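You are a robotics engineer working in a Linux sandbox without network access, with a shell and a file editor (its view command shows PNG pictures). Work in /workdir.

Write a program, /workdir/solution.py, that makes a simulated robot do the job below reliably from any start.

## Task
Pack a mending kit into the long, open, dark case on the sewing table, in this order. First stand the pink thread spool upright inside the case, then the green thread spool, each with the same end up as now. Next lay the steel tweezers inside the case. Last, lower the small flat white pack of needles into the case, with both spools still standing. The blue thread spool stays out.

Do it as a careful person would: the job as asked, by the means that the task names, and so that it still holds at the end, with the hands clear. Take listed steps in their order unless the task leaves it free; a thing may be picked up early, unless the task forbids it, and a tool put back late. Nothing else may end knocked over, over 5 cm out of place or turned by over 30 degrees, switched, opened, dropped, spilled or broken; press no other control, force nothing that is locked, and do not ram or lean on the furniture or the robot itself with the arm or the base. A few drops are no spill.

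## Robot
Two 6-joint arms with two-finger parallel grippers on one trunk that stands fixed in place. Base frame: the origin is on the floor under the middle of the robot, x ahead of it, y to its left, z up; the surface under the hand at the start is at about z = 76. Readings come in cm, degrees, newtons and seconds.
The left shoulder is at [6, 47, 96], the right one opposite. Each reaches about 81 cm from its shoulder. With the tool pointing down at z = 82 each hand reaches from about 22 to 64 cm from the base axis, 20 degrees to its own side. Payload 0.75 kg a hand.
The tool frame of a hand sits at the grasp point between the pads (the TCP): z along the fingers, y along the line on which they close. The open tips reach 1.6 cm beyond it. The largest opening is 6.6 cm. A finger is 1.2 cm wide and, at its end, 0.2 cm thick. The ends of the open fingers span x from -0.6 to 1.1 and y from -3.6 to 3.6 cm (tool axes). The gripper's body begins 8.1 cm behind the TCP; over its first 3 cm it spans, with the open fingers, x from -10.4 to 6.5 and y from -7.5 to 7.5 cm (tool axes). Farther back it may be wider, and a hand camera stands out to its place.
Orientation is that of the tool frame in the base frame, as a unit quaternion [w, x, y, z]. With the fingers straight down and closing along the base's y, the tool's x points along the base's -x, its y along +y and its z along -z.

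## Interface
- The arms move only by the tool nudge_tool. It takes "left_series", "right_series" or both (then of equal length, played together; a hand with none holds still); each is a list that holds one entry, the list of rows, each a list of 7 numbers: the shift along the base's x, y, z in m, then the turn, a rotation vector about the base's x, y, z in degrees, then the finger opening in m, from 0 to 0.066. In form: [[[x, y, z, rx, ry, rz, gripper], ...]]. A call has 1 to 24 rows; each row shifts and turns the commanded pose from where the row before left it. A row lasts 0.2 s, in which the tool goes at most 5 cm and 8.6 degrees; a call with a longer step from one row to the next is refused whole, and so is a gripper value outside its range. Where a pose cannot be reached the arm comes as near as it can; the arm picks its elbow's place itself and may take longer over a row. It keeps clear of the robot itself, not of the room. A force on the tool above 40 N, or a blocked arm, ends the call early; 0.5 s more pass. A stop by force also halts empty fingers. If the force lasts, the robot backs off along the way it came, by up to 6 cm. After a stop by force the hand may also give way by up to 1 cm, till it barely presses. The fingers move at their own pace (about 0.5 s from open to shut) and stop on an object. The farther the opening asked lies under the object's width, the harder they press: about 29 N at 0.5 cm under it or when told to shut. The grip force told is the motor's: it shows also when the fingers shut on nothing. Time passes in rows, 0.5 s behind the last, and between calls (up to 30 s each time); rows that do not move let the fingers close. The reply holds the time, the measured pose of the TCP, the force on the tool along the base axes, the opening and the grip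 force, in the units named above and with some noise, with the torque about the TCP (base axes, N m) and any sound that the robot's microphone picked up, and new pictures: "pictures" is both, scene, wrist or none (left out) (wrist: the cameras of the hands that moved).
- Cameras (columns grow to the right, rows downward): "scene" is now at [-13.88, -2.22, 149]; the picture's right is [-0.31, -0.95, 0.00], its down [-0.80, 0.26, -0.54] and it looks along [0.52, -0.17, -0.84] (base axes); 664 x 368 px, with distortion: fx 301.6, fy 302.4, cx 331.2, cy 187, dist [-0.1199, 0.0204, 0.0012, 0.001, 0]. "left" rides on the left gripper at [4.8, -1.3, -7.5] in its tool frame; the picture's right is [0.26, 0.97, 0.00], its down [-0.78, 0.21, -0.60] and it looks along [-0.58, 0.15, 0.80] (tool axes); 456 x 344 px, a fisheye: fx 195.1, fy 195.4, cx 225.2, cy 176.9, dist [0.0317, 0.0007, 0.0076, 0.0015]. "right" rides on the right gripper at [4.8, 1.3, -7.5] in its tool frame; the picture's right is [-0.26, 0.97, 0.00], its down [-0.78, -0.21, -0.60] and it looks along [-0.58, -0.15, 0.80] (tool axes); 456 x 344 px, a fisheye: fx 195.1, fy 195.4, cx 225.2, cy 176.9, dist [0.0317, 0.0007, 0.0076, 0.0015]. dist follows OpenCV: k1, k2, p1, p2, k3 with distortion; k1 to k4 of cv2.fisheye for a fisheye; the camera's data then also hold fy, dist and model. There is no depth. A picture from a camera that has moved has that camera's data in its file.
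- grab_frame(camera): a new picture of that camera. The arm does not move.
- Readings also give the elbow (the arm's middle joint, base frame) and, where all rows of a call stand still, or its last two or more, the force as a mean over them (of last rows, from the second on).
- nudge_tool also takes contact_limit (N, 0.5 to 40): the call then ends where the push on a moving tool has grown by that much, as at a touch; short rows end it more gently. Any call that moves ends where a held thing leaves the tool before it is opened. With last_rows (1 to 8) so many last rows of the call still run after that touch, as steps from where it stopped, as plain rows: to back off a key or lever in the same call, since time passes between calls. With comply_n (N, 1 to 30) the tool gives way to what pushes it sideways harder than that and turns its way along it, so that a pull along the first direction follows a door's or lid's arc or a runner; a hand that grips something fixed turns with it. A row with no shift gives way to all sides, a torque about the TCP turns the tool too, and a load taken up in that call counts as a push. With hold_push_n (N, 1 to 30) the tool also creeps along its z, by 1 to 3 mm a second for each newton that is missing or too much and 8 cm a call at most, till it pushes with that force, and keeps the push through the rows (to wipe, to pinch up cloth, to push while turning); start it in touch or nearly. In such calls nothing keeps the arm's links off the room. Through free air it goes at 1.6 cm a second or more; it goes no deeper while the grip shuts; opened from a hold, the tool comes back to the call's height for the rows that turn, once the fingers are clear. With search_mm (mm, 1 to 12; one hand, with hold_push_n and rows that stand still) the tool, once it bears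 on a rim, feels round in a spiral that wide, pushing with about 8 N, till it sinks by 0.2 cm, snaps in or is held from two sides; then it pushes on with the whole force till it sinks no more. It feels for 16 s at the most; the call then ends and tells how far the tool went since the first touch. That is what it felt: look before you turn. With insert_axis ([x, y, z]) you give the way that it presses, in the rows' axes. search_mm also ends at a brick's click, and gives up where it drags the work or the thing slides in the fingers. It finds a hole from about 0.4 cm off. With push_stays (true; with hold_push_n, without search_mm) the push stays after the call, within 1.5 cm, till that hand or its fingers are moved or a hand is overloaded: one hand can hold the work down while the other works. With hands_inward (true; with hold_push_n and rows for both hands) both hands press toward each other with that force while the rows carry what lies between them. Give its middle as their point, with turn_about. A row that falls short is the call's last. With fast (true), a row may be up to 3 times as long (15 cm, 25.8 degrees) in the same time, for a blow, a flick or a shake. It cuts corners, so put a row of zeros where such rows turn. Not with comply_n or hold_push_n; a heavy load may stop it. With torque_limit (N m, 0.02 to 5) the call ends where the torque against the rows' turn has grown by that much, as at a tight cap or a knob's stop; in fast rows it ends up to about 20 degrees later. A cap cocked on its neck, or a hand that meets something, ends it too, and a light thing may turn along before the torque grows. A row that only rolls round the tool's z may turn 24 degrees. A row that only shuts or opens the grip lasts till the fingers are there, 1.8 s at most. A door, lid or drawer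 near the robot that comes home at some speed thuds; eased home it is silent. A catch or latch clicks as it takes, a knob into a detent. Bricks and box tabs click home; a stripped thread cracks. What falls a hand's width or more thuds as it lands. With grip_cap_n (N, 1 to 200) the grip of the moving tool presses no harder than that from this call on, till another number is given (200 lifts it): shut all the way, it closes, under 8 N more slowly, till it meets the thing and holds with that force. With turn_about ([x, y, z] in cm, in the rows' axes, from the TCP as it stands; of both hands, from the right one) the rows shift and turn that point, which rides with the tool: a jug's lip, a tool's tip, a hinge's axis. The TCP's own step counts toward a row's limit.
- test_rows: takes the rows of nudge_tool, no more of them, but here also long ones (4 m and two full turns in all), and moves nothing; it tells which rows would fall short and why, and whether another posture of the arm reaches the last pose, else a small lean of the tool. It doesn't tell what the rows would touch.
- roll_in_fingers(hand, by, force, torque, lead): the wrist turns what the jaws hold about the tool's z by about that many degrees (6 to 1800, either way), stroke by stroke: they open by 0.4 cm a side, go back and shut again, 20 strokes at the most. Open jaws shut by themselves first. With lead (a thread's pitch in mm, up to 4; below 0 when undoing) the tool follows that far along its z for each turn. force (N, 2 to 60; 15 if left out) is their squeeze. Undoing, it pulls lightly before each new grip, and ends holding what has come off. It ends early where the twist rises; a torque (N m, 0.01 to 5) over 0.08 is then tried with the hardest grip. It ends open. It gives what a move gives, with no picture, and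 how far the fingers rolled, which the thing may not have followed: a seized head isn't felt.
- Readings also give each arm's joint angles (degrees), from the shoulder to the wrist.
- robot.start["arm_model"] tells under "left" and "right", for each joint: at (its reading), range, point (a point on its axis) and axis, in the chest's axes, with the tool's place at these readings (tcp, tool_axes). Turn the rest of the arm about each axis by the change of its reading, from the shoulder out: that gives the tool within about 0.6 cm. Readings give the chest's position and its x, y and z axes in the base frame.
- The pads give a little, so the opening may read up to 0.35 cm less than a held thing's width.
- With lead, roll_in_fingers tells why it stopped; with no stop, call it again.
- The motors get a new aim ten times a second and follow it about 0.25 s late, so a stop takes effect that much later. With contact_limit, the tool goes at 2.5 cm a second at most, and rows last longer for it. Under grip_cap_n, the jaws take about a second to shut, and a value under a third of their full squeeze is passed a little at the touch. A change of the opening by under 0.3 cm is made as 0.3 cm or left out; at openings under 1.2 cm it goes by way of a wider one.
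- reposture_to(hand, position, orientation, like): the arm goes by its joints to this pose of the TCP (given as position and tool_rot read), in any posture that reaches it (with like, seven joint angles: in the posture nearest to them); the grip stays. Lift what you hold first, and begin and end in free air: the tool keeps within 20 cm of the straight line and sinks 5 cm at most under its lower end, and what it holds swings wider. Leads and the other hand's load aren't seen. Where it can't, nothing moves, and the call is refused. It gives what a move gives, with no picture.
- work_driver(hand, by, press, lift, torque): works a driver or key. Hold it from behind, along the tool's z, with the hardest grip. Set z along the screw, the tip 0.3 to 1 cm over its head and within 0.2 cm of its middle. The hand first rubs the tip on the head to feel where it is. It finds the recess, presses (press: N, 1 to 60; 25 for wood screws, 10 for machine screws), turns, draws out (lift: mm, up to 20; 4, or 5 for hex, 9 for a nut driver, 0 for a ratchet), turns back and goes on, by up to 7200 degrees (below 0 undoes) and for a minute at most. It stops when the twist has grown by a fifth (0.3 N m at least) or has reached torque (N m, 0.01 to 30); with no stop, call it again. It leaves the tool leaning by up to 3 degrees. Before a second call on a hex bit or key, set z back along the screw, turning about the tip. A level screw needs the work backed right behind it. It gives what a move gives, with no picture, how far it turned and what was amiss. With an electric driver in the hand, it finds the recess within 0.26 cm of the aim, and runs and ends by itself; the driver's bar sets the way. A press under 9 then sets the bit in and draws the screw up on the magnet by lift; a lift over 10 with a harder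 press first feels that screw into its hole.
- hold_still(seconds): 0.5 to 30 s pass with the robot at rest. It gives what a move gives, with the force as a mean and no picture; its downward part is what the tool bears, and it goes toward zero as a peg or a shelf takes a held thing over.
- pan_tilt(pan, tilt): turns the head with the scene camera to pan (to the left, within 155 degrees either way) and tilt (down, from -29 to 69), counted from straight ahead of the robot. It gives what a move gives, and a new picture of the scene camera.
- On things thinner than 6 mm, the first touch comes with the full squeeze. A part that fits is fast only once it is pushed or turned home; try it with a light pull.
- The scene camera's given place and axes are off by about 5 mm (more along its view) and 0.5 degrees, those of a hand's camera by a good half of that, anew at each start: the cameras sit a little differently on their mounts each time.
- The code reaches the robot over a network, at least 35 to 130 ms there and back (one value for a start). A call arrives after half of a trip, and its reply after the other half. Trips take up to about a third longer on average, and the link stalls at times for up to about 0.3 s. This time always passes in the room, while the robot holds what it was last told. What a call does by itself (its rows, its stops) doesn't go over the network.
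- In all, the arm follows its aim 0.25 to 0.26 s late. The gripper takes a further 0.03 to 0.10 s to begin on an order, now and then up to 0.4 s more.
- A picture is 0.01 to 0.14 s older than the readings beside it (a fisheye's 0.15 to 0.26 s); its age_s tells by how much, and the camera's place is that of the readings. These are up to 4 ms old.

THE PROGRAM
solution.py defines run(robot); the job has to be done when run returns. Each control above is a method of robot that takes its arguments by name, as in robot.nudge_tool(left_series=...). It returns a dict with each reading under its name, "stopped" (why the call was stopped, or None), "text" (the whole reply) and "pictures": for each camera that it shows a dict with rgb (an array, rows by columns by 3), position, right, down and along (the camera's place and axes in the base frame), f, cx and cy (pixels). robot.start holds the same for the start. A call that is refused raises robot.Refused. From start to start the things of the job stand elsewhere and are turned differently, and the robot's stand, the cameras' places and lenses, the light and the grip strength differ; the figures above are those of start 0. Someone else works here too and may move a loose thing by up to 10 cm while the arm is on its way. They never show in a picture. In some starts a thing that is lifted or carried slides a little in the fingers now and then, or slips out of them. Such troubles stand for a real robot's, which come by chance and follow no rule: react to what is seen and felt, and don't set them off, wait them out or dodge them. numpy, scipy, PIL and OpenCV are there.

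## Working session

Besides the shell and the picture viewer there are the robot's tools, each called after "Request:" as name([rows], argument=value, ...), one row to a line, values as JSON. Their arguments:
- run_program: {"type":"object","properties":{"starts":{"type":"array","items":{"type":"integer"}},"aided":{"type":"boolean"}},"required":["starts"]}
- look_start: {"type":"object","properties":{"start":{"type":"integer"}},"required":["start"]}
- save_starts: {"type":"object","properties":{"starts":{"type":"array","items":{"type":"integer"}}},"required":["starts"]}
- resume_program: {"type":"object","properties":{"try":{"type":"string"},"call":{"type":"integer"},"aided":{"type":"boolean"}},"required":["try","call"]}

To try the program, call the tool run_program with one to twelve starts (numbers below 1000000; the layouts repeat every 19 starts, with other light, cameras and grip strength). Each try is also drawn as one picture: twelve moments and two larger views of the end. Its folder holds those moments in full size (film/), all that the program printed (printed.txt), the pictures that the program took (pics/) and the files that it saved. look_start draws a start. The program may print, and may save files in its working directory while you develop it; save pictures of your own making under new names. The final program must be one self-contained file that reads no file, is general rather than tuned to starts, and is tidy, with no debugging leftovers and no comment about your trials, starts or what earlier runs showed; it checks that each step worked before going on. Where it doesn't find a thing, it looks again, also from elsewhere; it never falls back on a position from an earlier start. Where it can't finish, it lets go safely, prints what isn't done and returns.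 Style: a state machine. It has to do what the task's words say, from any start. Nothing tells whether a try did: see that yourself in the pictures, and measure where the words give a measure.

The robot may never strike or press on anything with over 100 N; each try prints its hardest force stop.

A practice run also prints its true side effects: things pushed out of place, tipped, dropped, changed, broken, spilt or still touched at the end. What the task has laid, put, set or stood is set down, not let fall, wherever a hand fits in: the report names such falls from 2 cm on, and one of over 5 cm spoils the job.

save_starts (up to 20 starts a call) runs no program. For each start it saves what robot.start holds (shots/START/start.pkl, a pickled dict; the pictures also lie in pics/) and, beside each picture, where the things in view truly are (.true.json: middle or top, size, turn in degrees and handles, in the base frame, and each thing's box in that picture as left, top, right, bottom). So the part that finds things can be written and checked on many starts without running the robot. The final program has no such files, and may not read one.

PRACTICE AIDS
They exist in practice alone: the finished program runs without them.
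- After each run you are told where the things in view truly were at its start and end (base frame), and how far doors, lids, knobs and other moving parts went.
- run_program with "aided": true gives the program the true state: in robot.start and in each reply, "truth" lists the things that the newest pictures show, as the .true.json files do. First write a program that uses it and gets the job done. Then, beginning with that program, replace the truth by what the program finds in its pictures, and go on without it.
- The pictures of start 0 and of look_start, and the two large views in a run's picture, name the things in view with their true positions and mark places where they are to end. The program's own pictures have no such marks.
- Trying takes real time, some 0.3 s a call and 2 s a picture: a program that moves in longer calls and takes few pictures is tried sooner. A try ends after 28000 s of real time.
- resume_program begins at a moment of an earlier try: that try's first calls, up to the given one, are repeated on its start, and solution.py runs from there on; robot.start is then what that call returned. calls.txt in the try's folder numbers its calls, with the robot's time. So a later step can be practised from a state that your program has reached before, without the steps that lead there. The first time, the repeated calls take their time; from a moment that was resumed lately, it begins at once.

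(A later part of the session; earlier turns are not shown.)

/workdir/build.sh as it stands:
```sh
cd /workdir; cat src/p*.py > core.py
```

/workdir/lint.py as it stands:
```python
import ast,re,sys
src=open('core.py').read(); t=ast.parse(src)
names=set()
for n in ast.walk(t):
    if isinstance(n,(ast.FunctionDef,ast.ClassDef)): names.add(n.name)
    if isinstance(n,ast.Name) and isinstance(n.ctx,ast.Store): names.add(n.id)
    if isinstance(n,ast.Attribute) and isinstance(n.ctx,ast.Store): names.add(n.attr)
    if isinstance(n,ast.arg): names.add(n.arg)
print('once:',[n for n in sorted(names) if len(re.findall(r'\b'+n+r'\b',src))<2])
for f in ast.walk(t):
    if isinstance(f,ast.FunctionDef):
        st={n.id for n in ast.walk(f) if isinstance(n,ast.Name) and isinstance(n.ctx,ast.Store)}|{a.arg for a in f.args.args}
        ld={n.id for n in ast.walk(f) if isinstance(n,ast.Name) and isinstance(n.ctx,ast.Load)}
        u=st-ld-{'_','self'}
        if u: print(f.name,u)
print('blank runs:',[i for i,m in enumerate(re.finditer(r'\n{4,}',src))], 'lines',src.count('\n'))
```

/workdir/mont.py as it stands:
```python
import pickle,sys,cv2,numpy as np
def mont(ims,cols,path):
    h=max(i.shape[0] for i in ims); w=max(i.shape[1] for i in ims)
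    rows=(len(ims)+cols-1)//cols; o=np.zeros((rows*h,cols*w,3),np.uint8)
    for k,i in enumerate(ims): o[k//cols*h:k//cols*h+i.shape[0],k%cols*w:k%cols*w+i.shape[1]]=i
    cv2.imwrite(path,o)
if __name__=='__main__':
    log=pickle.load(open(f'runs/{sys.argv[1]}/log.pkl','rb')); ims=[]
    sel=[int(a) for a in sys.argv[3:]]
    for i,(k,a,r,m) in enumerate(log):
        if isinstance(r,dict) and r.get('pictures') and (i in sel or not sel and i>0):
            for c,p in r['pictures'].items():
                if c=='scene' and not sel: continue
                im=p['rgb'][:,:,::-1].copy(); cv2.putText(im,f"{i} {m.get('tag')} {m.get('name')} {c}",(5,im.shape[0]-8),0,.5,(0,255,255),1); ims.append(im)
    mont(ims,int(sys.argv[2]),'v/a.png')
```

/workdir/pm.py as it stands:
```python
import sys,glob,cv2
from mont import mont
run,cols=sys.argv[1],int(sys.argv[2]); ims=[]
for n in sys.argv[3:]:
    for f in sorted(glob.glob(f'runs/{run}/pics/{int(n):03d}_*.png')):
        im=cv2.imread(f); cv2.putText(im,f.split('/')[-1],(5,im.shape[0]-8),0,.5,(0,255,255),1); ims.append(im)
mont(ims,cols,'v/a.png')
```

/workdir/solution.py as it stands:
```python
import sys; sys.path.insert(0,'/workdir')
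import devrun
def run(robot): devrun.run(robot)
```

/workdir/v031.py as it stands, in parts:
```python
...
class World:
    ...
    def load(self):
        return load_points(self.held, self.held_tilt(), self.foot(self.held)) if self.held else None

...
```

```bash
cd /workdir && cat cm.py; cat calls.py; python calls.py 032_start146 6 20
```

```text
# when did the case (or a resting thing) get nudged?  python cm.py NNN
import pickle,glob,sys,numpy as np,lay
from t3 import truth_of
np.set_printoptions(precision=1,suppress=True,linewidth=170,sign=' ')
for d in sorted(glob.glob(f'runs/{sys.argv[1]}_start*')):
    log=pickle.load(open(d+'/log.pkl','rb')); last=None; o=[]; li=0
    for i,(k,a,r,meta) in enumerate(log):
        if not isinstance(r,dict): continue
        if r.get('stopped'): o.append(f"{i} {meta.get('tag')}/{meta.get('name')} STOP {str(r['stopped'])[:70]}")
        for t in r.get('truth') or []:
            if t['name'].startswith('black case'):
                p=np.r_[t['centre'][:2],t['yaw']]
                if last is not None and np.linalg.norm(p[:2]-last[:2])>0.15: o.append(f"{li}..{i} {meta.get('tag')}/{meta.get('name')} case moved {p-last}")
                last,li=p,i
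    if o: print(d[5:],*o,sep='\n    ')
import sys,pickle,types,numpy as np,core as C
np.set_printoptions(precision=1,suppress=True,linewidth=170,sign=' ')
log=pickle.load(open(f'runs/{sys.argv[1]}/log.pkl','rb')); arms={h:C.Arm(types.SimpleNamespace(start=log[0][2]),h) for h in C.HANDS}
for i,(k,a,r,m) in enumerate(log[:int(sys.argv[3])+1]):
    if not isinstance(r,dict): print(i,k,r[:150]); continue
    for arm in arms.values(): arm.read(r)
    h=a.get('hand') or [x for x in C.HANDS if x+'_series' in a]
    if i<int(sys.argv[2]) or not h: continue
    h=h if isinstance(h,str) else h[0]; rows=np.array(a.get(h+'_series',[[[0]*7]])[0]); A=arms[h]
    print(i,m['tag'][:4],h[0],k[:3],len(rows),rows[:,:3].sum(0)*100,'pos',A.position,'F',np.array(r[h+'_contact_force']).round(0),'o',A.opening,'q',A.joints.round(0),(r['stopped'] or '')[:40])
7 appr l nud 3 [ 0.  0.  0.] pos [  23.1   51.6  115.9] F [ 4. -0. -1.] o 4.7 q [ 15. -31.   9.   0. 112.  -0.] 
8 appr l nud 23 [ 15.9 -29.7 -28.7] pos [ 38.8  21.8  87.5] F [ 1. -1.  4.] o 4.7 q [-43.  26.   1.  11.  75.  16.] 
9 appr l nud 1 [ 0.  0.  0.] pos [ 38.8  21.8  87.5] F [ 1. -2.  4.] o 4.7 q [-43.  26.   1.  11.  75.  16.] 
10 desc l nud 4 [ 2.5 -0.8 -3.6] pos [ 40.7  21.4  83.5] F [-13.  11.   3.] o 4.7 q [-42.  32.  -0.  13.  69.  16.] 
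11 desc l nud 1 [ 0.  0.  0.] pos [ 40.7  21.4  83.5] F [-12.  11.   3.] o 4.7 q [-42.  32.  -0.  13.  69.  16.] 
12 gras l nud 2 [ 0.9 -0.2 -1.1] pos [ 41.6  21.2  82.5] F [-13.  11.   3.] o 4.7 q [-41.  34.  -2.  13.  68.  16.] 
13 gras l nud 5 [ 0.   1.2 -3.3] pos [ 42.2  22.1  79.6] F [ 3. -3.  6.] o 4.7 q [-40.  36.   0.  14.  63.  16.] 
14 gras l nud 3 [ 0.  0.  0.] pos [ 42.1  22.2  79.5] F [ 9. -9. 10.] o 2.3 q [-40.  36.   1.  14.  63.  16.] 
15 gras l nud 7 [ 0.  -1.8  5.1] pos [ 41.6  21.1  82.4] F [ -2.   3. -10.] o 2.3 q [-42.  34.  -2.  13.  68.  16.] 
16 gras l nud 7 [-3.5  0.4  6.7] pos [ 38.8  20.8  89.7] F [ 14. -13.  -4.] o 2.3 q [-44.  24.   0.  12.  76.  16.] 
17 carr l nud 17 [10.  -7.2 -0.3] pos [ 48.2  13.7  90.4] F [-16.  14.  -0.] o 2.3 q [-42.  33. -17.  10.  64. 129.] 
18 carr l nud 1 [ 0.  0.  0.] pos [ 48.3  13.7  90.4] F [-16.  13.   1.] o 2.3 q [-42.  33. -17.  10.  64. 129.] 
19 lowe l nud 2 [ 0.3 -0.3 -0.9] pos [ 48.9  13.3  89.9] F [ 3. -2.  5.] o 2.3 q [-42.  34. -17.  11.  62. 129.] 
20 lowe l nud 2 [-0.1 -0.   0.6] pos [ 48.9  13.3  89.6] F [10. -8.  4.] o 2.3 q [-42.  34. -16.  11.  61. 129.] 
```

```bash
cd /workdir && cat > wh.py <<'E'
# true clearance of gripper to the handwheel over all logged calls (using estimated tool pose at the end and truth wheel)
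import pickle,sys,glob,types,numpy as np,core as C
np.set_printoptions(precision=2,suppress=True,linewidth=170,sign=' ')
d='runs/032_start146'
log=pickle.load(open(d+'/log.pkl','rb'))
for i,(k,a,r,m) in enumerate(log[:25]):
    if isinstance(r,dict):
        for t in r.get('truth') or []:
            if 'wheel' in t['name']: print(i,t)
E
python wh.py; python pm.py 032_start146 2 12 14 2>&1 | tail -2
```

```text
0 {'name': 'handwheel', 'centre': [43.0, 27.3, 93.5], 'handles': [[43.0, 26.9, 93.5]], 'moves': 'turns', 'axis': [0.0, -1.0, 0.0], 'pivot': [43.0, 29.3, 93.5], 'now': 0.0, 'shut_open': [0.0, 360.0]}
1 {'name': 'handwheel', 'centre': [43.0, 27.3, 93.5], 'handles': [[43.0, 26.9, 93.5]], 'moves': 'turns', 'axis': [0.0, -1.0, 0.0], 'pivot': [43.0, 29.3, 93.5], 'now': 0.0, 'shut_open': [0.0, 360.0]}
8 {'name': 'handwheel', 'centre': [43.0, 27.3, 93.5], 'handles': [[43.0, 26.9, 93.5]], 'moves': 'turns', 'axis': [0.0, -1.0, 0.0], 'pivot': [43.0, 29.3, 93.5], 'now': 0.0, 'shut_open': [0.0, 360.0]}
9 {'name': 'handwheel', 'centre': [43.0, 27.3, 93.5], 'handles': [[43.0, 26.9, 93.5]], 'moves': 'turns', 'axis': [0.0, -1.0, 0.0], 'pivot': [43.0, 29.3, 93.5], 'now': 0.0, 'shut_open': [0.0, 360.0]}
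10 {'name': 'handwheel', 'centre': [43.0, 27.3, 93.5], 'handles': [[43.0, 26.9, 93.5]], 'moves': 'turns', 'axis': [0.0, -1.0, 0.0], 'pivot': [43.0, 29.3, 93.5], 'now': 0.1, 'shut_open': [0.0, 360.0]}
11 {'name': 'handwheel', 'centre': [43.0, 27.3, 93.5], 'handles': [[43.0, 26.9, 93.5]], 'moves': 'turns', 'axis': [0.0, -1.0, 0.0], 'pivot': [43.0, 29.3, 93.5], 'now': 0.1, 'shut_open': [0.0, 360.0]}
12 {'name': 'handwheel', 'centre': [43.0, 27.3, 93.5], 'handles': [[43.0, 26.9, 93.5]], 'moves': 'turns', 'axis': [0.0, -1.0, 0.0], 'pivot': [43.0, 29.3, 93.5], 'now': 0.1, 'shut_open': [0.0, 360.0]}
13 {'name': 'handwheel', 'centre': [43.0, 27.3, 93.5], 'handles': [[43.0, 26.9, 93.5]], 'moves': 'turns', 'axis': [0.0, -1.0, 0.0], 'pivot': [43.0, 29.3, 93.5], 'now': 0.1, 'shut_open': [0.0, 360.0]}
14 {'name': 'handwheel', 'centre': [43.0, 27.3, 93.5], 'handles': [[43.0, 26.9, 93.5]], 'moves': 'turns', 'axis': [0.0, -1.0, 0.0], 'pivot': [43.0, 29.3, 93.5], 'now': 0.1, 'shut_open': [0.0, 360.0]}
15 {'name': 'handwheel', 'centre': [43.0, 27.3, 93.5], 'handles': [[43.0, 26.9, 93.5]], 'moves': 'turns', 'axis': [0.0, -1.0, 0.0], 'pivot': [43.0, 29.3, 93.5], 'now': 0.1, 'shut_open': [0.0, 360.0]}
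16 {'name': 'handwheel', 'centre': [43.0, 27.3, 93.5], 'handles': [[43.0, 26.9, 93.5]], 'moves': 'turns', 'axis': [0.0, -1.0, 0.0], 'pivot': [43.0, 29.3, 93.5], 'now': 0.1, 'shut_open': [0.0, 360.0]}
17 {'name': 'handwheel', 'centre': [43.0, 27.3, 93.5], 'handles': [[43.0, 26.9, 93.5]], 'moves': 'turns', 'axis': [0.0, -1.0, 0.0], 'pivot': [43.0, 29.3, 93.5], 'now': 0.1, 'shut_open': [0.0, 360.0]}
18 {'name': 'handwheel', 'centre': [43.0, 27.3, 93.5], 'handles': [[43.0, 26.9, 93.5]], 'moves': 'turns', 'axis': [0.0, -1.0, 0.0], 'pivot': [43.0, 29.3, 93.5], 'now': 0.1, 'shut_open': [0.0, 360.0]}
19 {'name': 'handwheel', 'centre': [43.0, 27.3, 93.5], 'handles': [[43.0, 26.9, 93.5]], 'moves': 'turns', 'axis': [0.0, -1.0, 0.0], 'pivot': [43.0, 29.3, 93.5], 'now': 0.1, 'shut_open': [0.0, 360.0]}
20 {'name': 'handwheel', 'centre': [43.0, 27.3, 93.5], 'handles': [[43.0, 26.9, 93.5]], 'moves': 'turns', 'axis': [0.0, -1.0, 0.0], 'pivot': [43.0, 29.3, 93.5], 'now': 0.1, 'shut_open': [0.0, 360.0]}
21 {'name': 'handwheel', 'centre': [43.0, 27.3, 93.5], 'handles': [[43.0, 26.9, 93.5]], 'moves': 'turns', 'axis': [0.0, -1.0, 0.0], 'pivot': [43.0, 29.3, 93.5], 'now': 0.1, 'shut_open': [0.0, 360.0]}
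22 {'name': 'handwheel', 'centre': [43.0, 27.3, 93.5], 'handles': [[43.0, 26.9, 93.5]], 'moves': 'turns', 'axis': [0.0, -1.0, 0.0], 'pivot': [43.0, 29.3, 93.5], 'now': 0.1, 'shut_open': [0.0, 360.0]}
23 {'name': 'handwheel', 'centre': [43.0, 27.3, 93.5], 'handles': [[43.0, 26.9, 93.5]], 'moves': 'turns', 'axis': [0.0, -1.0, 0.0], 'pivot': [43.0, 29.3, 93.5], 'now': 0.1, 'shut_open': [0.0, 360.0]}
24 {'name': 'handwheel', 'centre': [43.0, 27.3, 93.5], 'handles': [[43.0, 26.9, 93.5]], 'moves': 'turns', 'axis': [0.0, -1.0, 0.0], 'pivot': [43.0, 29.3, 93.5], 'now': 0.1, 'shut_open': [0.0, 360.0]}
```

```bash
cd /workdir && cat > wh.py <<'E'
# any moving part that moved, over all logged runs
import pickle,sys,glob,numpy as np
for d in sorted(glob.glob('runs/0[123]*_start*')):
    try: log=pickle.load(open(d+'/log.pkl','rb'))
    except Exception: continue
    last={}; o=[]
    for i,l in enumerate(log):
        r=l[2] if len(l)==4 else None
        if isinstance(r,dict):
            for t in r.get('truth') or []:
                if 'now' in t:
                    if t['name'] in last and last[t['name']]!=t['now']: o.append((i,l[3].get('tag'),l[3].get('name'),t['name'],t['now']))
                    last[t['name']]=t['now']
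    s=int(d.split('start')[1])
    print(d,s%19,o[:6]) if o else None
print('done')
E
python wh.py; ls -d runs/0[123]*_start* | wc -l
```

```text
runs/032_start146 13 [(10, 'descend', 'pink', 'handwheel', 0.1)]
done
106
```

```bash
cd /workdir && sh build.sh && cmp core.py v031.py && python lint.py; cp core.py solution.py && grep -n "open(\|pickle\|truth\|import " solution.py
```

```text
once: []
blank runs: [] lines 1870
6:import cv2
7:import numpy as np
8:from scipy.spatial.transform import Rotation
```

Request:
run_program(starts=[200,201,202,203,204,205,206,207,208,209,210,211])

```text
start 200: the program ran to its end; ended at 252 s after 113 calls; force stops 0; side effects: none; picture: runs/033_start200/film.png
truly, at the start (base frame, cm): thread spool middle [41.3, 6.6, 78.1], turned -25.0 degrees; thread spool middle [37.2, -25.6, 78.1], turned -146.0 degrees; tweezers middle [30.0, 0.9, 76.4], turned -120.0 degrees; black case of eyelet boxes middle [52.8, -0.9, 80.3], turned -85.0 degrees; sealed pack of machine needles middle [29.7, -24.9, 76.4], turned -164.0 degrees; handwheel middle [48.0, 17.3, 93.5], turned to 0.0 degrees (shut 0.0, open 360.0); reverse lever middle [40.1, 29.7, 89.2], turned to -0.0 degrees (shut 0.0, open 22.0); thread spool middle [54.5, -33.0, 78.1], turned -90.0 degrees; table drawer middle [43.6, -16.0, 66.3], slid to 0.0 (shut 0.0, open 25.0); stitch length dial middle [40.9, 38.8, 89.2], turned to 90.0 degrees (shut 0.0, open 180.0); switch box plug middle [73.7, -26.0, 84.0], turned -90.0 degrees; thread cone middle [76.5, -8.5, 92.9], turned -90.0 degrees; switch box cord middle [69.2, -11.3, 76.7]; main switch middle [64.5, 12.0, 82.6], turned to 180.0 degrees (shut 0.0, open 180.0)
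truly, at the end (base frame, cm): thread spool middle [56.1, -9.5, 78.5], turned -53.0 degrees; eyelet case top [52.8, -0.9, 76.4], turned -85.0 degrees; thread spool middle [52.9, -10.6, 78.5], turned -170.0 degrees; tweezers middle [53.2, 7.1, 76.8], turned -81.0 degrees; black case of eyelet boxes middle [52.8, -0.9, 80.3], turned -85.0 degrees; sealed pack of machine needles middle [53.9, -2.3, 76.8], turned -82.0 degrees; pre-tension nut middle [41.3, 57.5, 98.0], turned to 135.0 degrees (shut 0.0, open 270.0); foot pressure screw middle [49.8, 61.3, 101.9], turned to 135.0 degrees (shut 0.0, open 270.0); winder latch middle [48.3, 38.8, 100.3], turned to 0.0 degrees (shut 0.0, open 48.0); winder spindle middle [50.0, 42.5, 99.6], turned to 0.0 degrees (shut 0.0, open 360.0); stitch length dial middle [40.9, 38.8, 89.2], turned to 90.0 degrees (shut 0.0, open 180.0); seam key middle [50.6, 32.5, 102.5], slid to -0.0 (shut 0.0, open 0.3); tack key middle [50.6, 28.6, 102.5], slid to -0.0 (shut 0.0, open 0.3); reverse lever middle [40.1, 29.7, 89.2], turned to -0.0 degrees (shut 0.0, open 22.0); lamp key middle [50.6, 24.8, 102.5], slid to -0.0 (shut 0.0, open 0.3)
truly, parts that move: handwheel turns from 0 (shut) to 360 (open) degrees: 0 at the start, 0 to 0 on the way, 0 at the end; reverse lever turns from 0 (shut) to 22 (open) degrees: -0 at the start, -0 to -0 on the way, -0 at the end; table drawer slides from 0 (shut) to 250 (open) mm: 0 at the start, 0 to 0 on the way, 0 at the end; stitch length dial turns from 0 (shut) to 180 (open) degrees: 90 at the start, 90 to 90 on the way, 90 at the end; main switch turns from 0 (shut) to 180 (open) degrees: 180 at the start, 180 to 180 on the way, 180 at the end; pre-tension nut turns from 0 (shut) to 270 (open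) degrees: 135 at the start, 135 to 135 on the way, 135 at the end; foot pressure screw turns from 0 (shut) to 270 (open) degrees: 135 at the start, 135 to 135 on the way, 135 at the end; winder latch turns from 0 (shut) to 48 (open) degrees: 0 at the start, 0 to 0 on the way, 0 at the end
The kit is packed.

start 201: the program ran to its end; ended at 263 s after 110 calls; force stops 0; side effects: none; picture: runs/033_start201/film.png
truly, at the start (base frame, cm): thread spool middle [46.0, 16.4, 78.1], turned 131.0 degrees; thread spool middle [29.9, -24.7, 78.1], turned 56.0 degrees; tweezers middle [27.0, 15.3, 76.4], turned 133.0 degrees; black case of eyelet boxes middle [51.5, -5.9, 80.3], turned -86.0 degrees; sealed pack of machine needles middle [36.7, -15.4, 76.4], turned 16.0 degrees; handwheel middle [43.0, 22.3, 93.5], turned to 0.0 degrees (shut 0.0, open 360.0); lamp key middle [45.6, 29.8, 102.5], slid to -0.0 (shut 0.0, open 0.3); tack key middle [45.6, 33.7, 102.5], slid to -0.0 (shut 0.0, open 0.3); reverse lever middle [35.1, 34.7, 89.2], turned to -0.0 degrees (shut 0.0, open 22.0); seam key middle [45.6, 37.5, 102.5], slid to -0.0 (shut 0.0, open 0.3); main switch middle [59.5, 17.0, 82.6], turned to 180.0 degrees (shut 0.0, open 180.0); winder latch middle [43.3, 43.8, 100.3], turned to 0.0 degrees (shut 0.0, open 48.0); stitch length dial middle [35.9, 43.8, 89.2], turned to 90.0 degrees (shut 0.0, open 180.0); thread spool middle [55.0, -30.0, 78.1], turned -90.0 degrees; thread cone middle [71.5, 9.5, 92.9], turned -90.0 degrees; switch box plug middle [68.7, -21.0, 84.0], turned -90.0 degrees
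truly, at the end (base frame, cm): thread spool middle [53.5, 1.1, 78.5], turned 89.0 degrees; eyelet case top [51.5, -5.6, 76.4], turned -86.0 degrees; thread spool middle [52.0, -7.5, 78.5], turned -43.0 degrees; tweezers middle [50.0, 2.9, 76.8], turned -88.0 degrees; black case of eyelet boxes middle [51.5, -5.6, 80.3], turned -86.0 degrees; sealed pack of machine needles middle [52.8, -15.1, 76.8], turned 91.0 degrees; pre-tension nut middle [36.3, 62.5, 98.0], turned to 135.0 degrees (shut 0.0, open 270.0); winder latch middle [43.3, 43.8, 100.3], turned to 0.0 degrees (shut 0.0, open 48.0); winder spindle middle [45.0, 47.5, 99.6], turned to 0.0 degrees (shut 0.0, open 360.0); seam key middle [45.6, 37.5, 102.5], slid to -0.0 (shut 0.0, open 0.3); foot pressure screw middle [44.8, 66.3, 101.9], turned to 135.0 degrees (shut 0.0, open 270.0); stitch length dial middle [35.9, 43.8, 89.2], turned to 90.0 degrees (shut 0.0, open 180.0); tack key middle [45.6, 33.7, 102.5], slid to -0.0 (shut 0.0, open 0.3); tension nut middle [37.0, 62.6, 87.7], turned to 135.0 degrees (shut 0.0, open 270.0); reverse lever middle [35.1, 34.7, 89.2], turned to -0.0 degrees (shut 0.0, open 22.0); lamp key middle [45.6, 29.8, 102.5], slid to -0.0 (shut 0.0, open 0.3)
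truly, parts that move: handwheel turns from 0 (shut) to 360 (open) degrees: 0 at the start, 0 to 0 on the way, 0 at the end; lamp key slides from 0 (shut) to 3 (open) mm: -0 at the start, -0 to -0 on the way, -0 at the end; tack key slides from 0 (shut) to 3 (open) mm: -0 at the start, -0 to -0 on the way, -0 at the end; reverse lever turns from 0 (shut) to 22 (open) degrees: -0 at the start, -0 to -0 on the way, -0 at the end; seam key slides from 0 (shut) to 3 (open) mm: -0 at the start, -0 to -0 on the way, -0 at the end; main switch turns from 0 (shut) to 180 (open) degrees: 180 at the start, 180 to 180 on the way, 180 at the end; winder latch turns from 0 (shut) to 48 (open) degrees: 0 at the start, 0 to 0 on the way, 0 at the end; stitch length dial turns from 0 (shut) to 180 (open) degrees: 90 at the start, 90 to 90 on the way, 90 at the end
The kit is packed.

start 202: the program ran to its end; ended at 272 s after 127 calls; force stops 1, the hardest at 40 N; side effects: none; picture: runs/033_start202/film.png
truly, at the start (base frame, cm): thread spool middle [47.5, 25.2, 78.1], turned -104.0 degrees; eyelet case top [45.0, 6.5, 76.4], turned 173.0 degrees; thread spool middle [50.8, -8.1, 78.1], turned 78.0 degrees; tweezers middle [32.2, 21.1, 76.4], turned -23.0 degrees; black case of eyelet boxes middle [45.0, 6.5, 80.3], turned 173.0 degrees; sealed pack of machine needles middle [42.0, -12.8, 76.4], turned -78.0 degrees; lamp key middle [50.6, 34.8, 102.5], slid to -0.0 (shut 0.0, open 0.3); handwheel middle [48.0, 27.3, 93.5], turned to 0.0 degrees (shut 0.0, open 360.0); tack key middle [50.6, 38.7, 102.5], slid to -0.0 (shut 0.0, open 0.3); seam key middle [50.6, 42.5, 102.5], slid to -0.0 (shut 0.0, open 0.3); reverse lever middle [40.1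, 39.7, 89.2], turned to -0.0 degrees (shut 0.0, open 22.0); winder latch middle [48.3, 48.8, 100.3], turned to 0.0 degrees (shut 0.0, open 48.0); stitch length dial middle [40.9, 48.8, 89.2], turned to 90.0 degrees (shut 0.0, open 180.0); winder spindle middle [50.0, 52.5, 99.6], turned to 0.0 degrees (shut 0.0, open 360.0); thread spool middle [55.4, -23.0, 78.1], turned -90.0 degrees; table drawer middle [43.6, -6.0, 66.3], slid to 0.0 (shut 0.0, open 25.0)
truly, at the end (base frame, cm): thread spool middle [41.3, 4.5, 78.5], turned 136.0 degrees; eyelet case top [45.1, 6.4, 76.4], turned 173.0 degrees; thread spool middle [42.6, 9.3, 78.5], turned 62.0 degrees; tweezers middle [49.7, 5.6, 76.8], turned -8.0 degrees; black case of eyelet boxes middle [45.1, 6.4, 80.3], turned 173.0 degrees; sealed pack of machine needles middle [35.1, 8.0, 76.8], turned 172.0 degrees; winder latch middle [48.3, 48.8, 100.3], turned to 0.0 degrees (shut 0.0, open 48.0); winder spindle middle [50.0, 52.5, 99.6], turned to 0.0 degrees (shut 0.0, open 360.0); seam key middle [50.6, 42.5, 102.5], slid to -0.0 (shut 0.0, open 0.3); stitch length dial middle [40.9, 48.8, 89.2], turned to 90.0 degrees (shut 0.0, open 180.0); tack key middle [50.6, 38.7, 102.5], slid to -0.0 (shut 0.0, open 0.3); reverse lever middle [40.1, 39.7, 89.2], turned to -0.0 degrees (shut 0.0, open 22.0); lamp key middle [50.6, 34.8, 102.5], slid to -0.0 (shut 0.0, open 0.3); foot pressure screw middle [49.8, 71.3, 101.9], turned to 135.0 degrees (shut 0.0, open 270.0); handwheel middle [48.0, 27.3, 93.5], turned to 0.0 degrees (shut 0.0, open 360.0)
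truly, parts that move: lamp key slides from 0 (shut) to 3 (open) mm: -0 at the start, -0 to -0 on the way, -0 at the end; handwheel turns from 0 (shut) to 360 (open) degrees: 0 at the start, 0 to 0 on the way, 0 at the end; tack key slides from 0 (shut) to 3 (open) mm: -0 at the start, -0 to -0 on the way, -0 at the end; seam key slides from 0 (shut) to 3 (open) mm: -0 at the start, -0 to -0 on the way, -0 at the end; reverse lever turns from 0 (shut) to 22 (open) degrees: -0 at the start, -0 to -0 on the way, -0 at the end; winder latch turns from 0 (shut) to 48 (open) degrees: 0 at the start, 0 to 0 on the way, 0 at the end; stitch length dial turns from 0 (shut) to 180 (open) degrees: 90 at the start, 90 to 90 on the way, 90 at the end; winder spindle turns from 0 (shut) to 360 (open) degrees: 0 at the start, 0 to 0 on the way, 0 at the end
Setback: the tweezers must have been moved
The kit is packed.

start 203: the program ran to its end; ended at 245 s after 112 calls; force stops 0; side effects: none; picture: runs/033_start203/film.png
truly, at the start (base frame, cm): thread spool middle [42.4, 23.4, 78.1], turned -143.0 degrees; eyelet case top [47.0, 4.1, 76.4], turned 91.0 degrees; thread spool middle [34.5, -18.0, 78.1], turned -82.0 degrees; tweezers middle [34.1, 22.7, 76.4], turned -58.0 degrees; black case of eyelet boxes middle [47.0, 4.1, 80.3], turned 91.0 degrees; sealed pack of machine needles middle [32.8, 7.1, 76.4], turned -177.0 degrees; lamp key middle [45.6, 34.8, 102.5], slid to -0.0 (shut 0.0, open 0.3); handwheel middle [43.0, 27.3, 93.5], turned to 0.0 degrees (shut 0.0, open 360.0); tack key middle [45.6, 38.6, 102.5], slid to -0.0 (shut 0.0, open 0.3); seam key middle [45.6, 42.5, 102.5], slid to -0.0 (shut 0.0, open 0.3); reverse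 lever middle [35.1, 39.7, 89.2], turned to -0.0 degrees (shut 0.0, open 22.0); winder latch middle [43.3, 48.8, 100.3], turned to 0.0 degrees (shut 0.0, open 48.0); thread spool middle [50.3, -23.0, 78.1], turned -90.0 degrees; stitch length dial middle [35.9, 48.8, 89.2], turned to 90.0 degrees (shut 0.0, open 180.0); table drawer middle [38.6, -6.0, 66.3], slid to 0.0 (shut 0.0, open 25.0); winder spindle middle [45.0, 52.5, 99.6], turned to 0.0 degrees (shut 0.0, open 360.0)
truly, at the end (base frame, cm): thread spool middle [49.6, 8.5, 78.5], turned 102.0 degrees; eyelet case top [47.2, 4.1, 76.4], turned 90.0 degrees; thread spool middle [46.5, -5.1, 78.5], turned -125.0 degrees; tweezers middle [46.8, 12.9, 76.8], turned 92.0 degrees; black case of eyelet boxes middle [47.2, 4.1, 80.3], turned 90.0 degrees; sealed pack of machine needles middle [47.8, 2.1, 76.8], turned 90.0 degrees; winder latch middle [43.3, 48.8, 100.3], turned to 0.0 degrees (shut 0.0, open 48.0); winder spindle middle [45.0, 52.5, 99.6], turned to 0.0 degrees (shut 0.0, open 360.0); seam key middle [45.6, 42.5, 102.5], slid to -0.0 (shut 0.0, open 0.3); pre-tension nut middle [36.3, 67.5, 98.0], turned to 135.0 degrees (shut 0.0, open 270.0); tack key middle [45.6, 38.6, 102.5], slid to -0.0 (shut 0.0, open 0.3); stitch length dial middle [35.9, 48.8, 89.2], turned to 90.0 degrees (shut 0.0, open 180.0); lamp key middle [45.6, 34.8, 102.5], slid to -0.0 (shut 0.0, open 0.3); reverse lever middle [35.1, 39.7, 89.2], turned to -0.0 degrees (shut 0.0, open 22.0); handwheel middle [43.0, 27.3, 93.5], turned to 0.0 degrees (shut 0.0, open 360.0)
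truly, parts that move: lamp key slides from 0 (shut) to 3 (open) mm: -0 at the start, -0 to -0 on the way, -0 at the end; handwheel turns from 0 (shut) to 360 (open) degrees: 0 at the start, 0 to 0 on the way, 0 at the end; tack key slides from 0 (shut) to 3 (open) mm: -0 at the start, -0 to -0 on the way, -0 at the end; seam key slides from 0 (shut) to 3 (open) mm: -0 at the start, -0 to -0 on the way, -0 at the end; reverse lever turns from 0 (shut) to 22 (open) degrees: -0 at the start, -0 to -0 on the way, -0 at the end; winder latch turns from 0 (shut) to 48 (open) degrees: 0 at the start, 0 to 0 on the way, 0 at the end; stitch length dial turns from 0 (shut) to 180 (open) degrees: 90 at the start, 90 to 90 on the way, 90 at the end; table drawer slides from 0 (shut) to 250 (open) mm: 0 at the start, 0 to 0 on the way, 0 at the end
The kit is packed.

start 204: the program ran to its end; ended at 427 s after 168 calls; force stops 0; side effects: none; picture: runs/033_start204/film.png
truly, at the start (base frame, cm): thread spool middle [41.4, 9.1, 78.1], turned 61.0 degrees; thread spool middle [38.9, -15.4, 78.1], turned -8.0 degrees; tweezers middle [34.6, 12.6, 76.4], turned -99.0 degrees; black case of eyelet boxes middle [55.5, -10.1, 80.3], turned -79.0 degrees; sealed pack of machine needles middle [31.4, -6.3, 76.4], turned -160.0 degrees; handwheel middle [48.0, 17.3, 93.5], turned to 0.0 degrees (shut 0.0, open 360.0); lamp key middle [50.6, 24.8, 102.5], slid to -0.0 (shut 0.0, open 0.3); tack key middle [50.6, 28.7, 102.5], slid to -0.0 (shut 0.0, open 0.3); reverse lever middle [40.1, 29.7, 89.2], turned to -0.0 degrees (shut 0.0, open 22.0); seam key middle [50.6, 32.5, 102.5], slid to -0.0 (shut 0.0, open 0.3); winder latch middle [48.3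, 38.8, 100.3], turned to 0.0 degrees (shut 0.0, open 48.0); stitch length dial middle [40.9, 38.8, 89.2], turned to 90.0 degrees (shut 0.0, open 180.0); winder spindle middle [50.0, 42.5, 99.6], turned to 0.0 degrees (shut 0.0, open 360.0); main switch middle [64.5, 12.0, 82.6], turned to 180.0 degrees (shut 0.0, open 180.0); thread cone middle [76.5, 4.5, 92.9], turned -90.0 degrees
truly, at the end (base frame, cm): thread spool middle [58.6, -13.4, 78.5], turned 31.0 degrees; thread spool middle [59.3, -19.1, 78.5], turned 129.0 degrees; tweezers middle [55.7, -17.2, 76.8], turned -74.0 degrees; black case of eyelet boxes middle [55.5, -10.1, 80.3], turned -79.0 degrees; sealed pack of machine needles middle [55.6, -6.0, 76.8], turned -78.0 degrees; pre-tension nut middle [41.3, 57.5, 98.0], turned to 135.0 degrees (shut 0.0, open 270.0); foot pressure screw middle [49.8, 61.3, 101.9], turned to 135.0 degrees (shut 0.0, open 270.0); winder latch middle [48.3, 38.8, 100.3], turned to 0.0 degrees (shut 0.0, open 48.0); winder spindle middle [50.0, 42.5, 99.6], turned to 0.0 degrees (shut 0.0, open 360.0); stitch length dial middle [40.9, 38.8, 89.2], turned to 90.0 degrees (shut 0.0, open 180.0); tension nut middle [42.0, 57.6, 87.7], turned to 135.0 degrees (shut 0.0, open 270.0); seam key middle [50.6, 32.5, 102.5], slid to -0.0 (shut 0.0, open 0.3); tack key middle [50.6, 28.7, 102.5], slid to -0.0 (shut 0.0, open 0.3); reverse lever middle [40.1, 29.7, 89.2], turned to -0.0 degrees (shut 0.0, open 22.0); lamp key middle [50.6, 24.8, 102.5], slid to -0.0 (shut 0.0, open 0.3)
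truly, parts that move: handwheel turns from 0 (shut) to 360 (open) degrees: 0 at the start, 0 to 0 on the way, 0 at the end; lamp key slides from 0 (shut) to 3 (open) mm: -0 at the start, -0 to -0 on the way, -0 at the end; tack key slides from 0 (shut) to 3 (open) mm: -0 at the start, -0 to -0 on the way, -0 at the end; reverse lever turns from 0 (shut) to 22 (open) degrees: -0 at the start, -0 to -0 on the way, -0 at the end; seam key slides from 0 (shut) to 3 (open) mm: -0 at the start, -0 to -0 on the way, -0 at the end; winder latch turns from 0 (shut) to 48 (open) degrees: 0 at the start, 0 to 0 on the way, 0 at the end; stitch length dial turns from 0 (shut) to 180 (open) degrees: 90 at the start, 90 to 90 on the way, 90 at the end; winder spindle turns from 0 (shut) to 360 (open) degrees: 0 at the start, 0 to 0 on the way, 0 at the end
Setback: the case must have been moved
Setback: the case must have been moved
Setback: the case must have been moved
Setback: the case must have been moved
Setback: the case must have been moved
The kit is packed.

start 205: the program ran to its end; ended at 277 s after 121 calls; force stops 0; side effects: none; picture: runs/033_start205/film.png
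truly, at the start (base frame, cm): thread spool middle [32.2, 8.6, 78.1], turned -180.0 degrees; thread spool middle [25.2, -16.9, 78.1], turned 105.0 degrees; tweezers middle [26.0, 17.0, 76.4], turned 114.0 degrees; black case of eyelet boxes middle [47.6, -1.9, 80.3], turned 71.0 degrees; sealed pack of machine needles middle [30.9, 1.7, 76.4], turned -83.0 degrees; handwheel middle [43.0, 27.3, 93.5], turned to 0.0 degrees (shut 0.0, open 360.0); lamp key middle [45.6, 34.8, 102.5], slid to -0.0 (shut 0.0, open 0.3); tack key middle [45.6, 38.7, 102.5], slid to -0.0 (shut 0.0, open 0.3); reverse lever middle [35.1, 39.7, 89.2], turned to -0.0 degrees (shut 0.0, open 22.0); seam key middle [45.6, 42.5, 102.5], slid to -0.0 (shut 0.0, open 0.3); thread spool middle [48.0, -23.0, 78.1], turned -90.0 degrees; winder latch middle [43.3, 48.8, 100.3], turned to 0.0 degrees (shut 0.0, open 48.0); stitch length dial middle [35.9, 48.8, 89.2], turned to 90.0 degrees (shut 0.0, open 180.0); main switch middle [59.5, 22.0, 82.6], turned to 180.0 degrees (shut 0.0, open 180.0); table drawer middle [38.6, -6.0, 66.3], slid to 0.0 (shut 0.0, open 25.0); winder spindle middle [45.0, 52.5, 99.6], turned to 0.0 degrees (shut 0.0, open 360.0)
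truly, at the end (base frame, cm): thread spool middle [42.3, -9.7, 78.5], turned -34.0 degrees; eyelet case top [47.6, -1.9, 76.4], turned 71.0 degrees; thread spool middle [46.0, -10.6, 78.5], turned -20.0 degrees; tweezers middle [50.9, 5.8, 76.8], turned -97.0 degrees; black case of eyelet boxes middle [47.6, -1.9, 80.3], turned 71.0 degrees; sealed pack of machine needles middle [47.8, -3.8, 76.8], turned 69.0 degrees; winder latch middle [43.3, 48.8, 100.3], turned to 0.0 degrees (shut 0.0, open 48.0); pre-tension nut middle [36.3, 67.5, 98.0], turned to 135.0 degrees (shut 0.0, open 270.0); winder spindle middle [45.0, 52.5, 99.6], turned to 0.0 degrees (shut 0.0, open 360.0); seam key middle [45.6, 42.5, 102.5], slid to -0.0 (shut 0.0, open 0.3); tack key middle [45.6, 38.7, 102.5], slid to -0.0 (shut 0.0, open 0.3); stitch length dial middle [35.9, 48.8, 89.2], turned to 90.0 degrees (shut 0.0, open 180.0); lamp key middle [45.6, 34.8, 102.5], slid to -0.0 (shut 0.0, open 0.3); reverse lever middle [35.1, 39.7, 89.2], turned to -0.0 degrees (shut 0.0, open 22.0); foot pressure screw middle [44.8, 71.3, 101.9], turned to 135.0 degrees (shut 0.0, open 270.0); handwheel middle [43.0, 27.3, 93.5], turned to 0.0 degrees (shut 0.0, open 360.0)
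truly, parts that move: handwheel turns from 0 (shut) to 360 (open) degrees: 0 at the start, 0 to 0 on the way, 0 at the end; lamp key slides from 0 (shut) to 3 (open) mm: -0 at the start, -0 to -0 on the way, -0 at the end; tack key slides from 0 (shut) to 3 (open) mm: -0 at the start, -0 to -0 on the way, -0 at the end; reverse lever turns from 0 (shut) to 22 (open) degrees: -0 at the start, -0 to -0 on the way, -0 at the end; seam key slides from 0 (shut) to 3 (open) mm: -0 at the start, -0 to -0 on the way, -0 at the end; winder latch turns from 0 (shut) to 48 (open) degrees: 0 at the start, 0 to 0 on the way, 0 at the end; stitch length dial turns from 0 (shut) to 180 (open) degrees: 90 at the start, 90 to 90 on the way, 90 at the end; main switch turns from 0 (shut) to 180 (open) degrees: 180 at the start, 180 to 180 on the way, 180 at the end
Setback: the pink spool must have been moved
The kit is packed.

start 206: the program ran to its end; ended at 235 s after 111 calls; force stops 0; side effects: none; picture: runs/033_start206/film.png
truly, at the start (base frame, cm): thread spool middle [41.9, 11.1, 78.1], turned 42.0 degrees; thread spool middle [37.6, -19.2, 78.1], turned -85.0 degrees; tweezers middle [34.3, 10.3, 76.4], turned 124.0 degrees; black case of eyelet boxes middle [51.0, -3.0, 80.3], turned -90.0 degrees; sealed pack of machine needles middle [25.9, -16.2, 76.4], turned -75.0 degrees; handwheel middle [43.0, 22.3, 93.5], turned to 0.0 degrees (shut 0.0, open 360.0); lamp key middle [45.6, 29.8, 102.5], slid to -0.0 (shut 0.0, open 0.3); tack key middle [45.6, 33.7, 102.5], slid to -0.0 (shut 0.0, open 0.3); reverse lever middle [35.1, 34.7, 89.2], turned to -0.0 degrees (shut 0.0, open 22.0); seam key middle [45.6, 37.5, 102.5], slid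 to -0.0 (shut 0.0, open 0.3); winder latch middle [43.3, 43.8, 100.3], turned to 0.0 degrees (shut 0.0, open 48.0); stitch length dial middle [35.9, 43.8, 89.2], turned to 90.0 degrees (shut 0.0, open 180.0); main switch middle [59.5, 17.0, 82.6], turned to 180.0 degrees (shut 0.0, open 180.0); thread spool middle [55.0, -26.0, 78.1], turned -90.0 degrees; winder spindle middle [45.0, 47.5, 99.6], turned to 0.0 degrees (shut 0.0, open 360.0); switch box plug middle [68.7, -21.0, 84.0], turned -90.0 degrees
truly, at the end (base frame, cm): thread spool middle [53.5, 1.5, 78.5], turned -2.0 degrees; eyelet case top [51.0, -3.0, 76.4], turned -90.0 degrees; thread spool middle [52.3, -4.7, 78.5], turned 111.0 degrees; tweezers middle [50.8, 5.1, 76.8], turned -92.0 degrees; black case of eyelet boxes middle [51.0, -3.0, 80.3], turned -90.0 degrees; sealed pack of machine needles middle [50.3, -11.9, 76.8], turned -80.0 degrees; pre-tension nut middle [36.3, 62.5, 98.0], turned to 135.0 degrees (shut 0.0, open 270.0); winder latch middle [43.3, 43.8, 100.3], turned to 0.0 degrees (shut 0.0, open 48.0); winder spindle middle [45.0, 47.5, 99.6], turned to 0.0 degrees (shut 0.0, open 360.0); foot pressure screw middle [44.8, 66.3, 101.9], turned to 135.0 degrees (shut 0.0, open 270.0); seam key middle [45.6, 37.5, 102.5], slid to -0.0 (shut 0.0, open 0.3); stitch length dial middle [35.9, 43.8, 89.2], turned to 90.0 degrees (shut 0.0, open 180.0); tack key middle [45.6, 33.7, 102.5], slid to -0.0 (shut 0.0, open 0.3); lamp key middle [45.6, 29.8, 102.5], slid to -0.0 (shut 0.0, open 0.3); reverse lever middle [35.1, 34.7, 89.2], turned to -0.0 degrees (shut 0.0, open 22.0); handwheel middle [43.0, 22.3, 93.5], turned to 0.0 degrees (shut 0.0, open 360.0)
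truly, parts that move: handwheel turns from 0 (shut) to 360 (open) degrees: 0 at the start, 0 to 0 on the way, 0 at the end; lamp key slides from 0 (shut) to 3 (open) mm: -0 at the start, -0 to -0 on the way, -0 at the end; tack key slides from 0 (shut) to 3 (open) mm: -0 at the start, -0 to -0 on the way, -0 at the end; reverse lever turns from 0 (shut) to 22 (open) degrees: -0 at the start, -0 to -0 on the way, -0 at the end; seam key slides from 0 (shut) to 3 (open) mm: -0 at the start, -0 to -0 on the way, -0 at the end; winder latch turns from 0 (shut) to 48 (open) degrees: 0 at the start, 0 to 0 on the way, 0 at the end; stitch length dial turns from 0 (shut) to 180 (open) degrees: 90 at the start, 90 to 90 on the way, 90 at the end; main switch turns from 0 (shut) to 180 (open) degrees: 180 at the start, 180 to 180 on the way, 180 at the end
The kit is packed.

start 207: the program ran to its end; ended at 238 s after 103 calls; force stops 0; side effects: none; picture: runs/033_start207/film.png
truly, at the start (base frame, cm): thread spool middle [29.2, 1.9, 78.1], turned -1.0 degrees; eyelet case top [43.4, 0.0, 76.4], turned 89.0 degrees; thread spool middle [29.5, -18.2, 78.1], turned -58.0 degrees; tweezers middle [25.3, 15.7, 76.4], turned 39.0 degrees; black case of eyelet boxes middle [43.4, 0.0, 80.3], turned 89.0 degrees; sealed pack of machine needles middle [32.3, -6.8, 76.4], turned -83.0 degrees; handwheel middle [43.0, 22.3, 93.5], turned to 0.0 degrees (shut 0.0, open 360.0); tack key middle [45.6, 33.7, 102.5], slid to -0.0 (shut 0.0, open 0.3); seam key middle [45.6, 37.5, 102.5], slid to -0.0 (shut 0.0, open 0.3); reverse lever middle [35.1, 34.7, 89.2], turned to -0.0 degrees (shut 0.0, open 22.0); winder latch middle [43.3, 43.8, 100.3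], turned to 0.0 degrees (shut 0.0, open 48.0); thread spool middle [48.3, -28.0, 78.1], turned -90.0 degrees; stitch length dial middle [35.9, 43.8, 89.2], turned to 90.0 degrees (shut 0.0, open 180.0); winder spindle middle [45.0, 47.5, 99.6], turned to 0.0 degrees (shut 0.0, open 360.0); table drawer middle [38.6, -11.0, 66.3], slid to 0.0 (shut 0.0, open 25.0); main switch middle [59.5, 17.0, 82.6], turned to 180.0 degrees (shut 0.0, open 180.0)
truly, at the end (base frame, cm): thread spool middle [43.8, -9.2, 78.5], turned -62.0 degrees; eyelet case top [43.4, 0.0, 76.4], turned 89.0 degrees; thread spool middle [40.5, -9.1, 78.5], turned -104.0 degrees; tweezers middle [46.7, 7.3, 76.8], turned 86.0 degrees; black case of eyelet boxes middle [43.4, 0.0, 80.3], turned 89.0 degrees; sealed pack of machine needles middle [43.9, -1.9, 76.8], turned 90.0 degrees; pre-tension nut middle [36.3, 62.5, 98.0], turned to 135.0 degrees (shut 0.0, open 270.0); winder latch middle [43.3, 43.8, 100.3], turned to 0.0 degrees (shut 0.0, open 48.0); winder spindle middle [45.0, 47.5, 99.6], turned to 0.0 degrees (shut 0.0, open 360.0); seam key middle [45.6, 37.5, 102.5], slid to -0.0 (shut 0.0, open 0.3); foot pressure screw middle [44.8, 66.3, 101.9], turned to 135.0 degrees (shut 0.0, open 270.0); stitch length dial middle [35.9, 43.8, 89.2], turned to 90.0 degrees (shut 0.0, open 180.0); tack key middle [45.6, 33.7, 102.5], slid to -0.0 (shut 0.0, open 0.3); tension nut middle [37.0, 62.6, 87.7], turned to 135.0 degrees (shut 0.0, open 270.0); lamp key middle [45.6, 29.8, 102.5], slid to -0.0 (shut 0.0, open 0.3); reverse lever middle [35.1, 34.7, 89.2], turned to -0.0 degrees (shut 0.0, open 22.0)
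truly, parts that move: handwheel turns from 0 (shut) to 360 (open) degrees: 0 at the start, 0 to 0 on the way, 0 at the end; tack key slides from 0 (shut) to 3 (open) mm: -0 at the start, -0 to -0 on the way, -0 at the end; seam key slides from 0 (shut) to 3 (open) mm: -0 at the start, -0 to -0 on the way, -0 at the end; reverse lever turns from 0 (shut) to 22 (open) degrees: -0 at the start, -0 to -0 on the way, -0 at the end; winder latch turns from 0 (shut) to 48 (open) degrees: 0 at the start, 0 to 0 on the way, 0 at the end; stitch length dial turns from 0 (shut) to 180 (open) degrees: 90 at the start, 90 to 90 on the way, 90 at the end; winder spindle turns from 0 (shut) to 360 (open) degrees: 0 at the start, 0 to 0 on the way, 0 at the end; table drawer slides from 0 (shut) to 250 (open) mm: 0 at the start, 0 to 0 on the way, 0 at the end
Setback: the left arm was stopped
The kit is packed.

start 208: the program ran to its end; ended at 311 s after 144 calls; force stops 0; side effects: none; picture: runs/033_start208/film.png
truly, at the start (base frame, cm): thread spool middle [46.7, 18.9, 78.1], turned 9.0 degrees; thread spool middle [34.0, -17.9, 78.1], turned -24.0 degrees; tweezers middle [33.2, 19.2, 76.4], turned -106.0 degrees; black case of eyelet boxes middle [52.7, -4.4, 80.3], turned 110.0 degrees; sealed pack of machine needles middle [33.8, -0.4, 76.4], turned 50.0 degrees; handwheel middle [53.0, 22.3, 93.5], turned to 0.0 degrees (shut 0.0, open 360.0); lamp key middle [55.6, 29.8, 102.5], slid to -0.0 (shut 0.0, open 0.3); reverse lever middle [45.1, 34.7, 89.2], turned to -0.0 degrees (shut 0.0, open 22.0); tack key middle [55.6, 33.6, 102.5], slid to -0.0 (shut 0.0, open 0.3); stitch length dial middle [45.9, 43.8, 89.2], turned to 90.0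 degrees (shut 0.0, open 180.0); main switch middle [69.5, 17.0, 82.6], turned to 180.0 degrees (shut 0.0, open 180.0)
truly, at the end (base frame, cm): thread spool middle [53.9, -1.0, 78.5], turned 81.0 degrees; eyelet case top [52.7, -4.4, 76.4], turned 110.0 degrees; thread spool middle [53.7, -7.3, 78.5], turned -95.0 degrees; tweezers middle [49.5, 2.9, 76.8], turned 103.0 degrees; black case of eyelet boxes middle [52.7, -4.4, 80.3], turned 110.0 degrees; sealed pack of machine needles middle [56.4, -13.5, 76.8], turned 111.0 degrees; winder latch middle [53.3, 43.8, 100.3], turned to 0.0 degrees (shut 0.0, open 48.0); stitch length dial middle [45.9, 43.8, 89.2], turned to 90.0 degrees (shut 0.0, open 180.0); winder spindle middle [55.0, 47.5, 99.6], turned to 0.0 degrees (shut 0.0, open 360.0); foot pressure screw middle [54.8, 66.3, 101.9], turned to 135.0 degrees (shut 0.0, open 270.0); seam key middle [55.6, 37.5, 102.5], slid to -0.0 (shut 0.0, open 0.3); reverse lever middle [45.1, 34.7, 89.2], turned to -0.0 degrees (shut 0.0, open 22.0); tack key middle [55.6, 33.6, 102.5], slid to -0.0 (shut 0.0, open 0.3); lamp key middle [55.6, 29.8, 102.5], slid to -0.0 (shut 0.0, open 0.3)
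truly, parts that move: handwheel turns from 0 (shut) to 360 (open) degrees: 0 at the start, 0 to 0 on the way, 0 at the end; lamp key slides from 0 (shut) to 3 (open) mm: -0 at the start, -0 to -0 on the way, -0 at the end; reverse lever turns from 0 (shut) to 22 (open) degrees: -0 at the start, -0 to -0 on the way, -0 at the end; tack key slides from 0 (shut) to 3 (open) mm: -0 at the start, -0 to -0 on the way, -0 at the end; stitch length dial turns from 0 (shut) to 180 (open) degrees: 90 at the start, 90 to 90 on the way, 90 at the end; main switch turns from 0 (shut) to 180 (open) degrees: 180 at the start, 180 to 180 on the way, 180 at the end; foot pressure screw turns from 0 (shut) to 270 (open) degrees: 135 at the start, 135 to 135 on the way, 135 at the end; pre-tension nut turns from 0 (shut) to 270 (open) degrees: 135 at the start, 135 to 135 on the way, 135 at the end
The kit is packed.

start 209: the program ran to its end; ended at 282 s after 126 calls; force stops 0; side effects: none; picture: runs/033_start209/film.png
truly, at the start (base frame, cm): thread spool middle [34.7, 19.1, 78.1], turned 91.0 degrees; eyelet case top [35.9, 1.4, 76.4], turned 11.0 degrees; thread spool middle [40.5, -25.9, 78.1], turned -2.0 degrees; tweezers middle [25.3, 20.6, 76.4], turned -107.0 degrees; black case of eyelet boxes middle [35.9, 1.4, 80.3], turned 11.0 degrees; sealed pack of machine needles middle [23.4, -14.7, 76.4], turned -173.0 degrees; handwheel middle [43.0, 22.3, 93.5], turned to 0.0 degrees (shut 0.0, open 360.0); lamp key middle [45.6, 29.8, 102.5], slid to -0.0 (shut 0.0, open 0.3); tack key middle [45.6, 33.6, 102.5], slid to -0.0 (shut 0.0, open 0.3); reverse lever middle [35.1, 34.7, 89.2], turned to -0.0 degrees (shut 0.0, open 22.0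); seam key middle [45.6, 37.5, 102.5], slid to -0.0 (shut 0.0, open 0.3); winder latch middle [43.3, 43.8, 100.3], turned to 0.0 degrees (shut 0.0, open 48.0); stitch length dial middle [35.9, 43.8, 89.2], turned to 90.0 degrees (shut 0.0, open 180.0); thread spool middle [50.1, -28.0, 78.1], turned -90.0 degrees; main switch middle [59.5, 17.0, 82.6], turned to 180.0 degrees (shut 0.0, open 180.0); winder spindle middle [45.0, 47.5, 99.6], turned to 0.0 degrees (shut 0.0, open 360.0)
truly, at the end (base frame, cm): thread spool middle [27.2, 1.9, 78.5], turned 124.0 degrees; eyelet case top [35.9, 1.4, 76.4], turned 11.0 degrees; thread spool middle [27.8, -2.1, 78.5], turned 64.0 degrees; tweezers middle [44.1, 3.1, 76.8], turned 11.0 degrees; black case of eyelet boxes middle [35.9, 1.4, 80.3], turned 11.0 degrees; sealed pack of machine needles middle [34.0, 0.7, 76.8], turned -172.0 degrees; pre-tension nut middle [36.3, 62.5, 98.0], turned to 135.0 degrees (shut 0.0, open 270.0); winder latch middle [43.3, 43.8, 100.3], turned to 0.0 degrees (shut 0.0, open 48.0); winder spindle middle [45.0, 47.5, 99.6], turned to 0.0 degrees (shut 0.0, open 360.0); foot pressure screw middle [44.8, 66.3, 101.9], turned to 135.0 degrees (shut 0.0, open 270.0); seam key middle [45.6, 37.5, 102.5], slid to -0.0 (shut 0.0, open 0.3); stitch length dial middle [35.9, 43.8, 89.2], turned to 90.0 degrees (shut 0.0, open 180.0); tack key middle [45.6, 33.6, 102.5], slid to -0.0 (shut 0.0, open 0.3); tension nut middle [37.1, 62.6, 87.7], turned to 135.0 degrees (shut 0.0, open 270.0); reverse lever middle [35.1, 34.7, 89.2], turned to -0.0 degrees (shut 0.0, open 22.0); lamp key middle [45.6, 29.8, 102.5], slid to -0.0 (shut 0.0, open 0.3)
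truly, parts that move: handwheel turns from 0 (shut) to 360 (open) degrees: 0 at the start, 0 to 0 on the way, 0 at the end; lamp key slides from 0 (shut) to 3 (open) mm: -0 at the start, -0 to -0 on the way, -0 at the end; tack key slides from 0 (shut) to 3 (open) mm: -0 at the start, -0 to -0 on the way, -0 at the end; reverse lever turns from 0 (shut) to 22 (open) degrees: -0 at the start, -0 to -0 on the way, -0 at the end; seam key slides from 0 (shut) to 3 (open) mm: -0 at the start, -0 to -0 on the way, -0 at the end; winder latch turns from 0 (shut) to 48 (open) degrees: 0 at the start, 0 to 0 on the way, 0 at the end; stitch length dial turns from 0 (shut) to 180 (open) degrees: 90 at the start, 90 to 90 on the way, 90 at the end; main switch turns from 0 (shut) to 180 (open) degrees: 180 at the start, 180 to 180 on the way, 180 at the end
Setback: the tweezers must have been moved
The kit is packed.

start 210: the program ran to its end; ended at 227 s after 111 calls; force stops 0; side effects: none; picture: runs/033_start210/film.png
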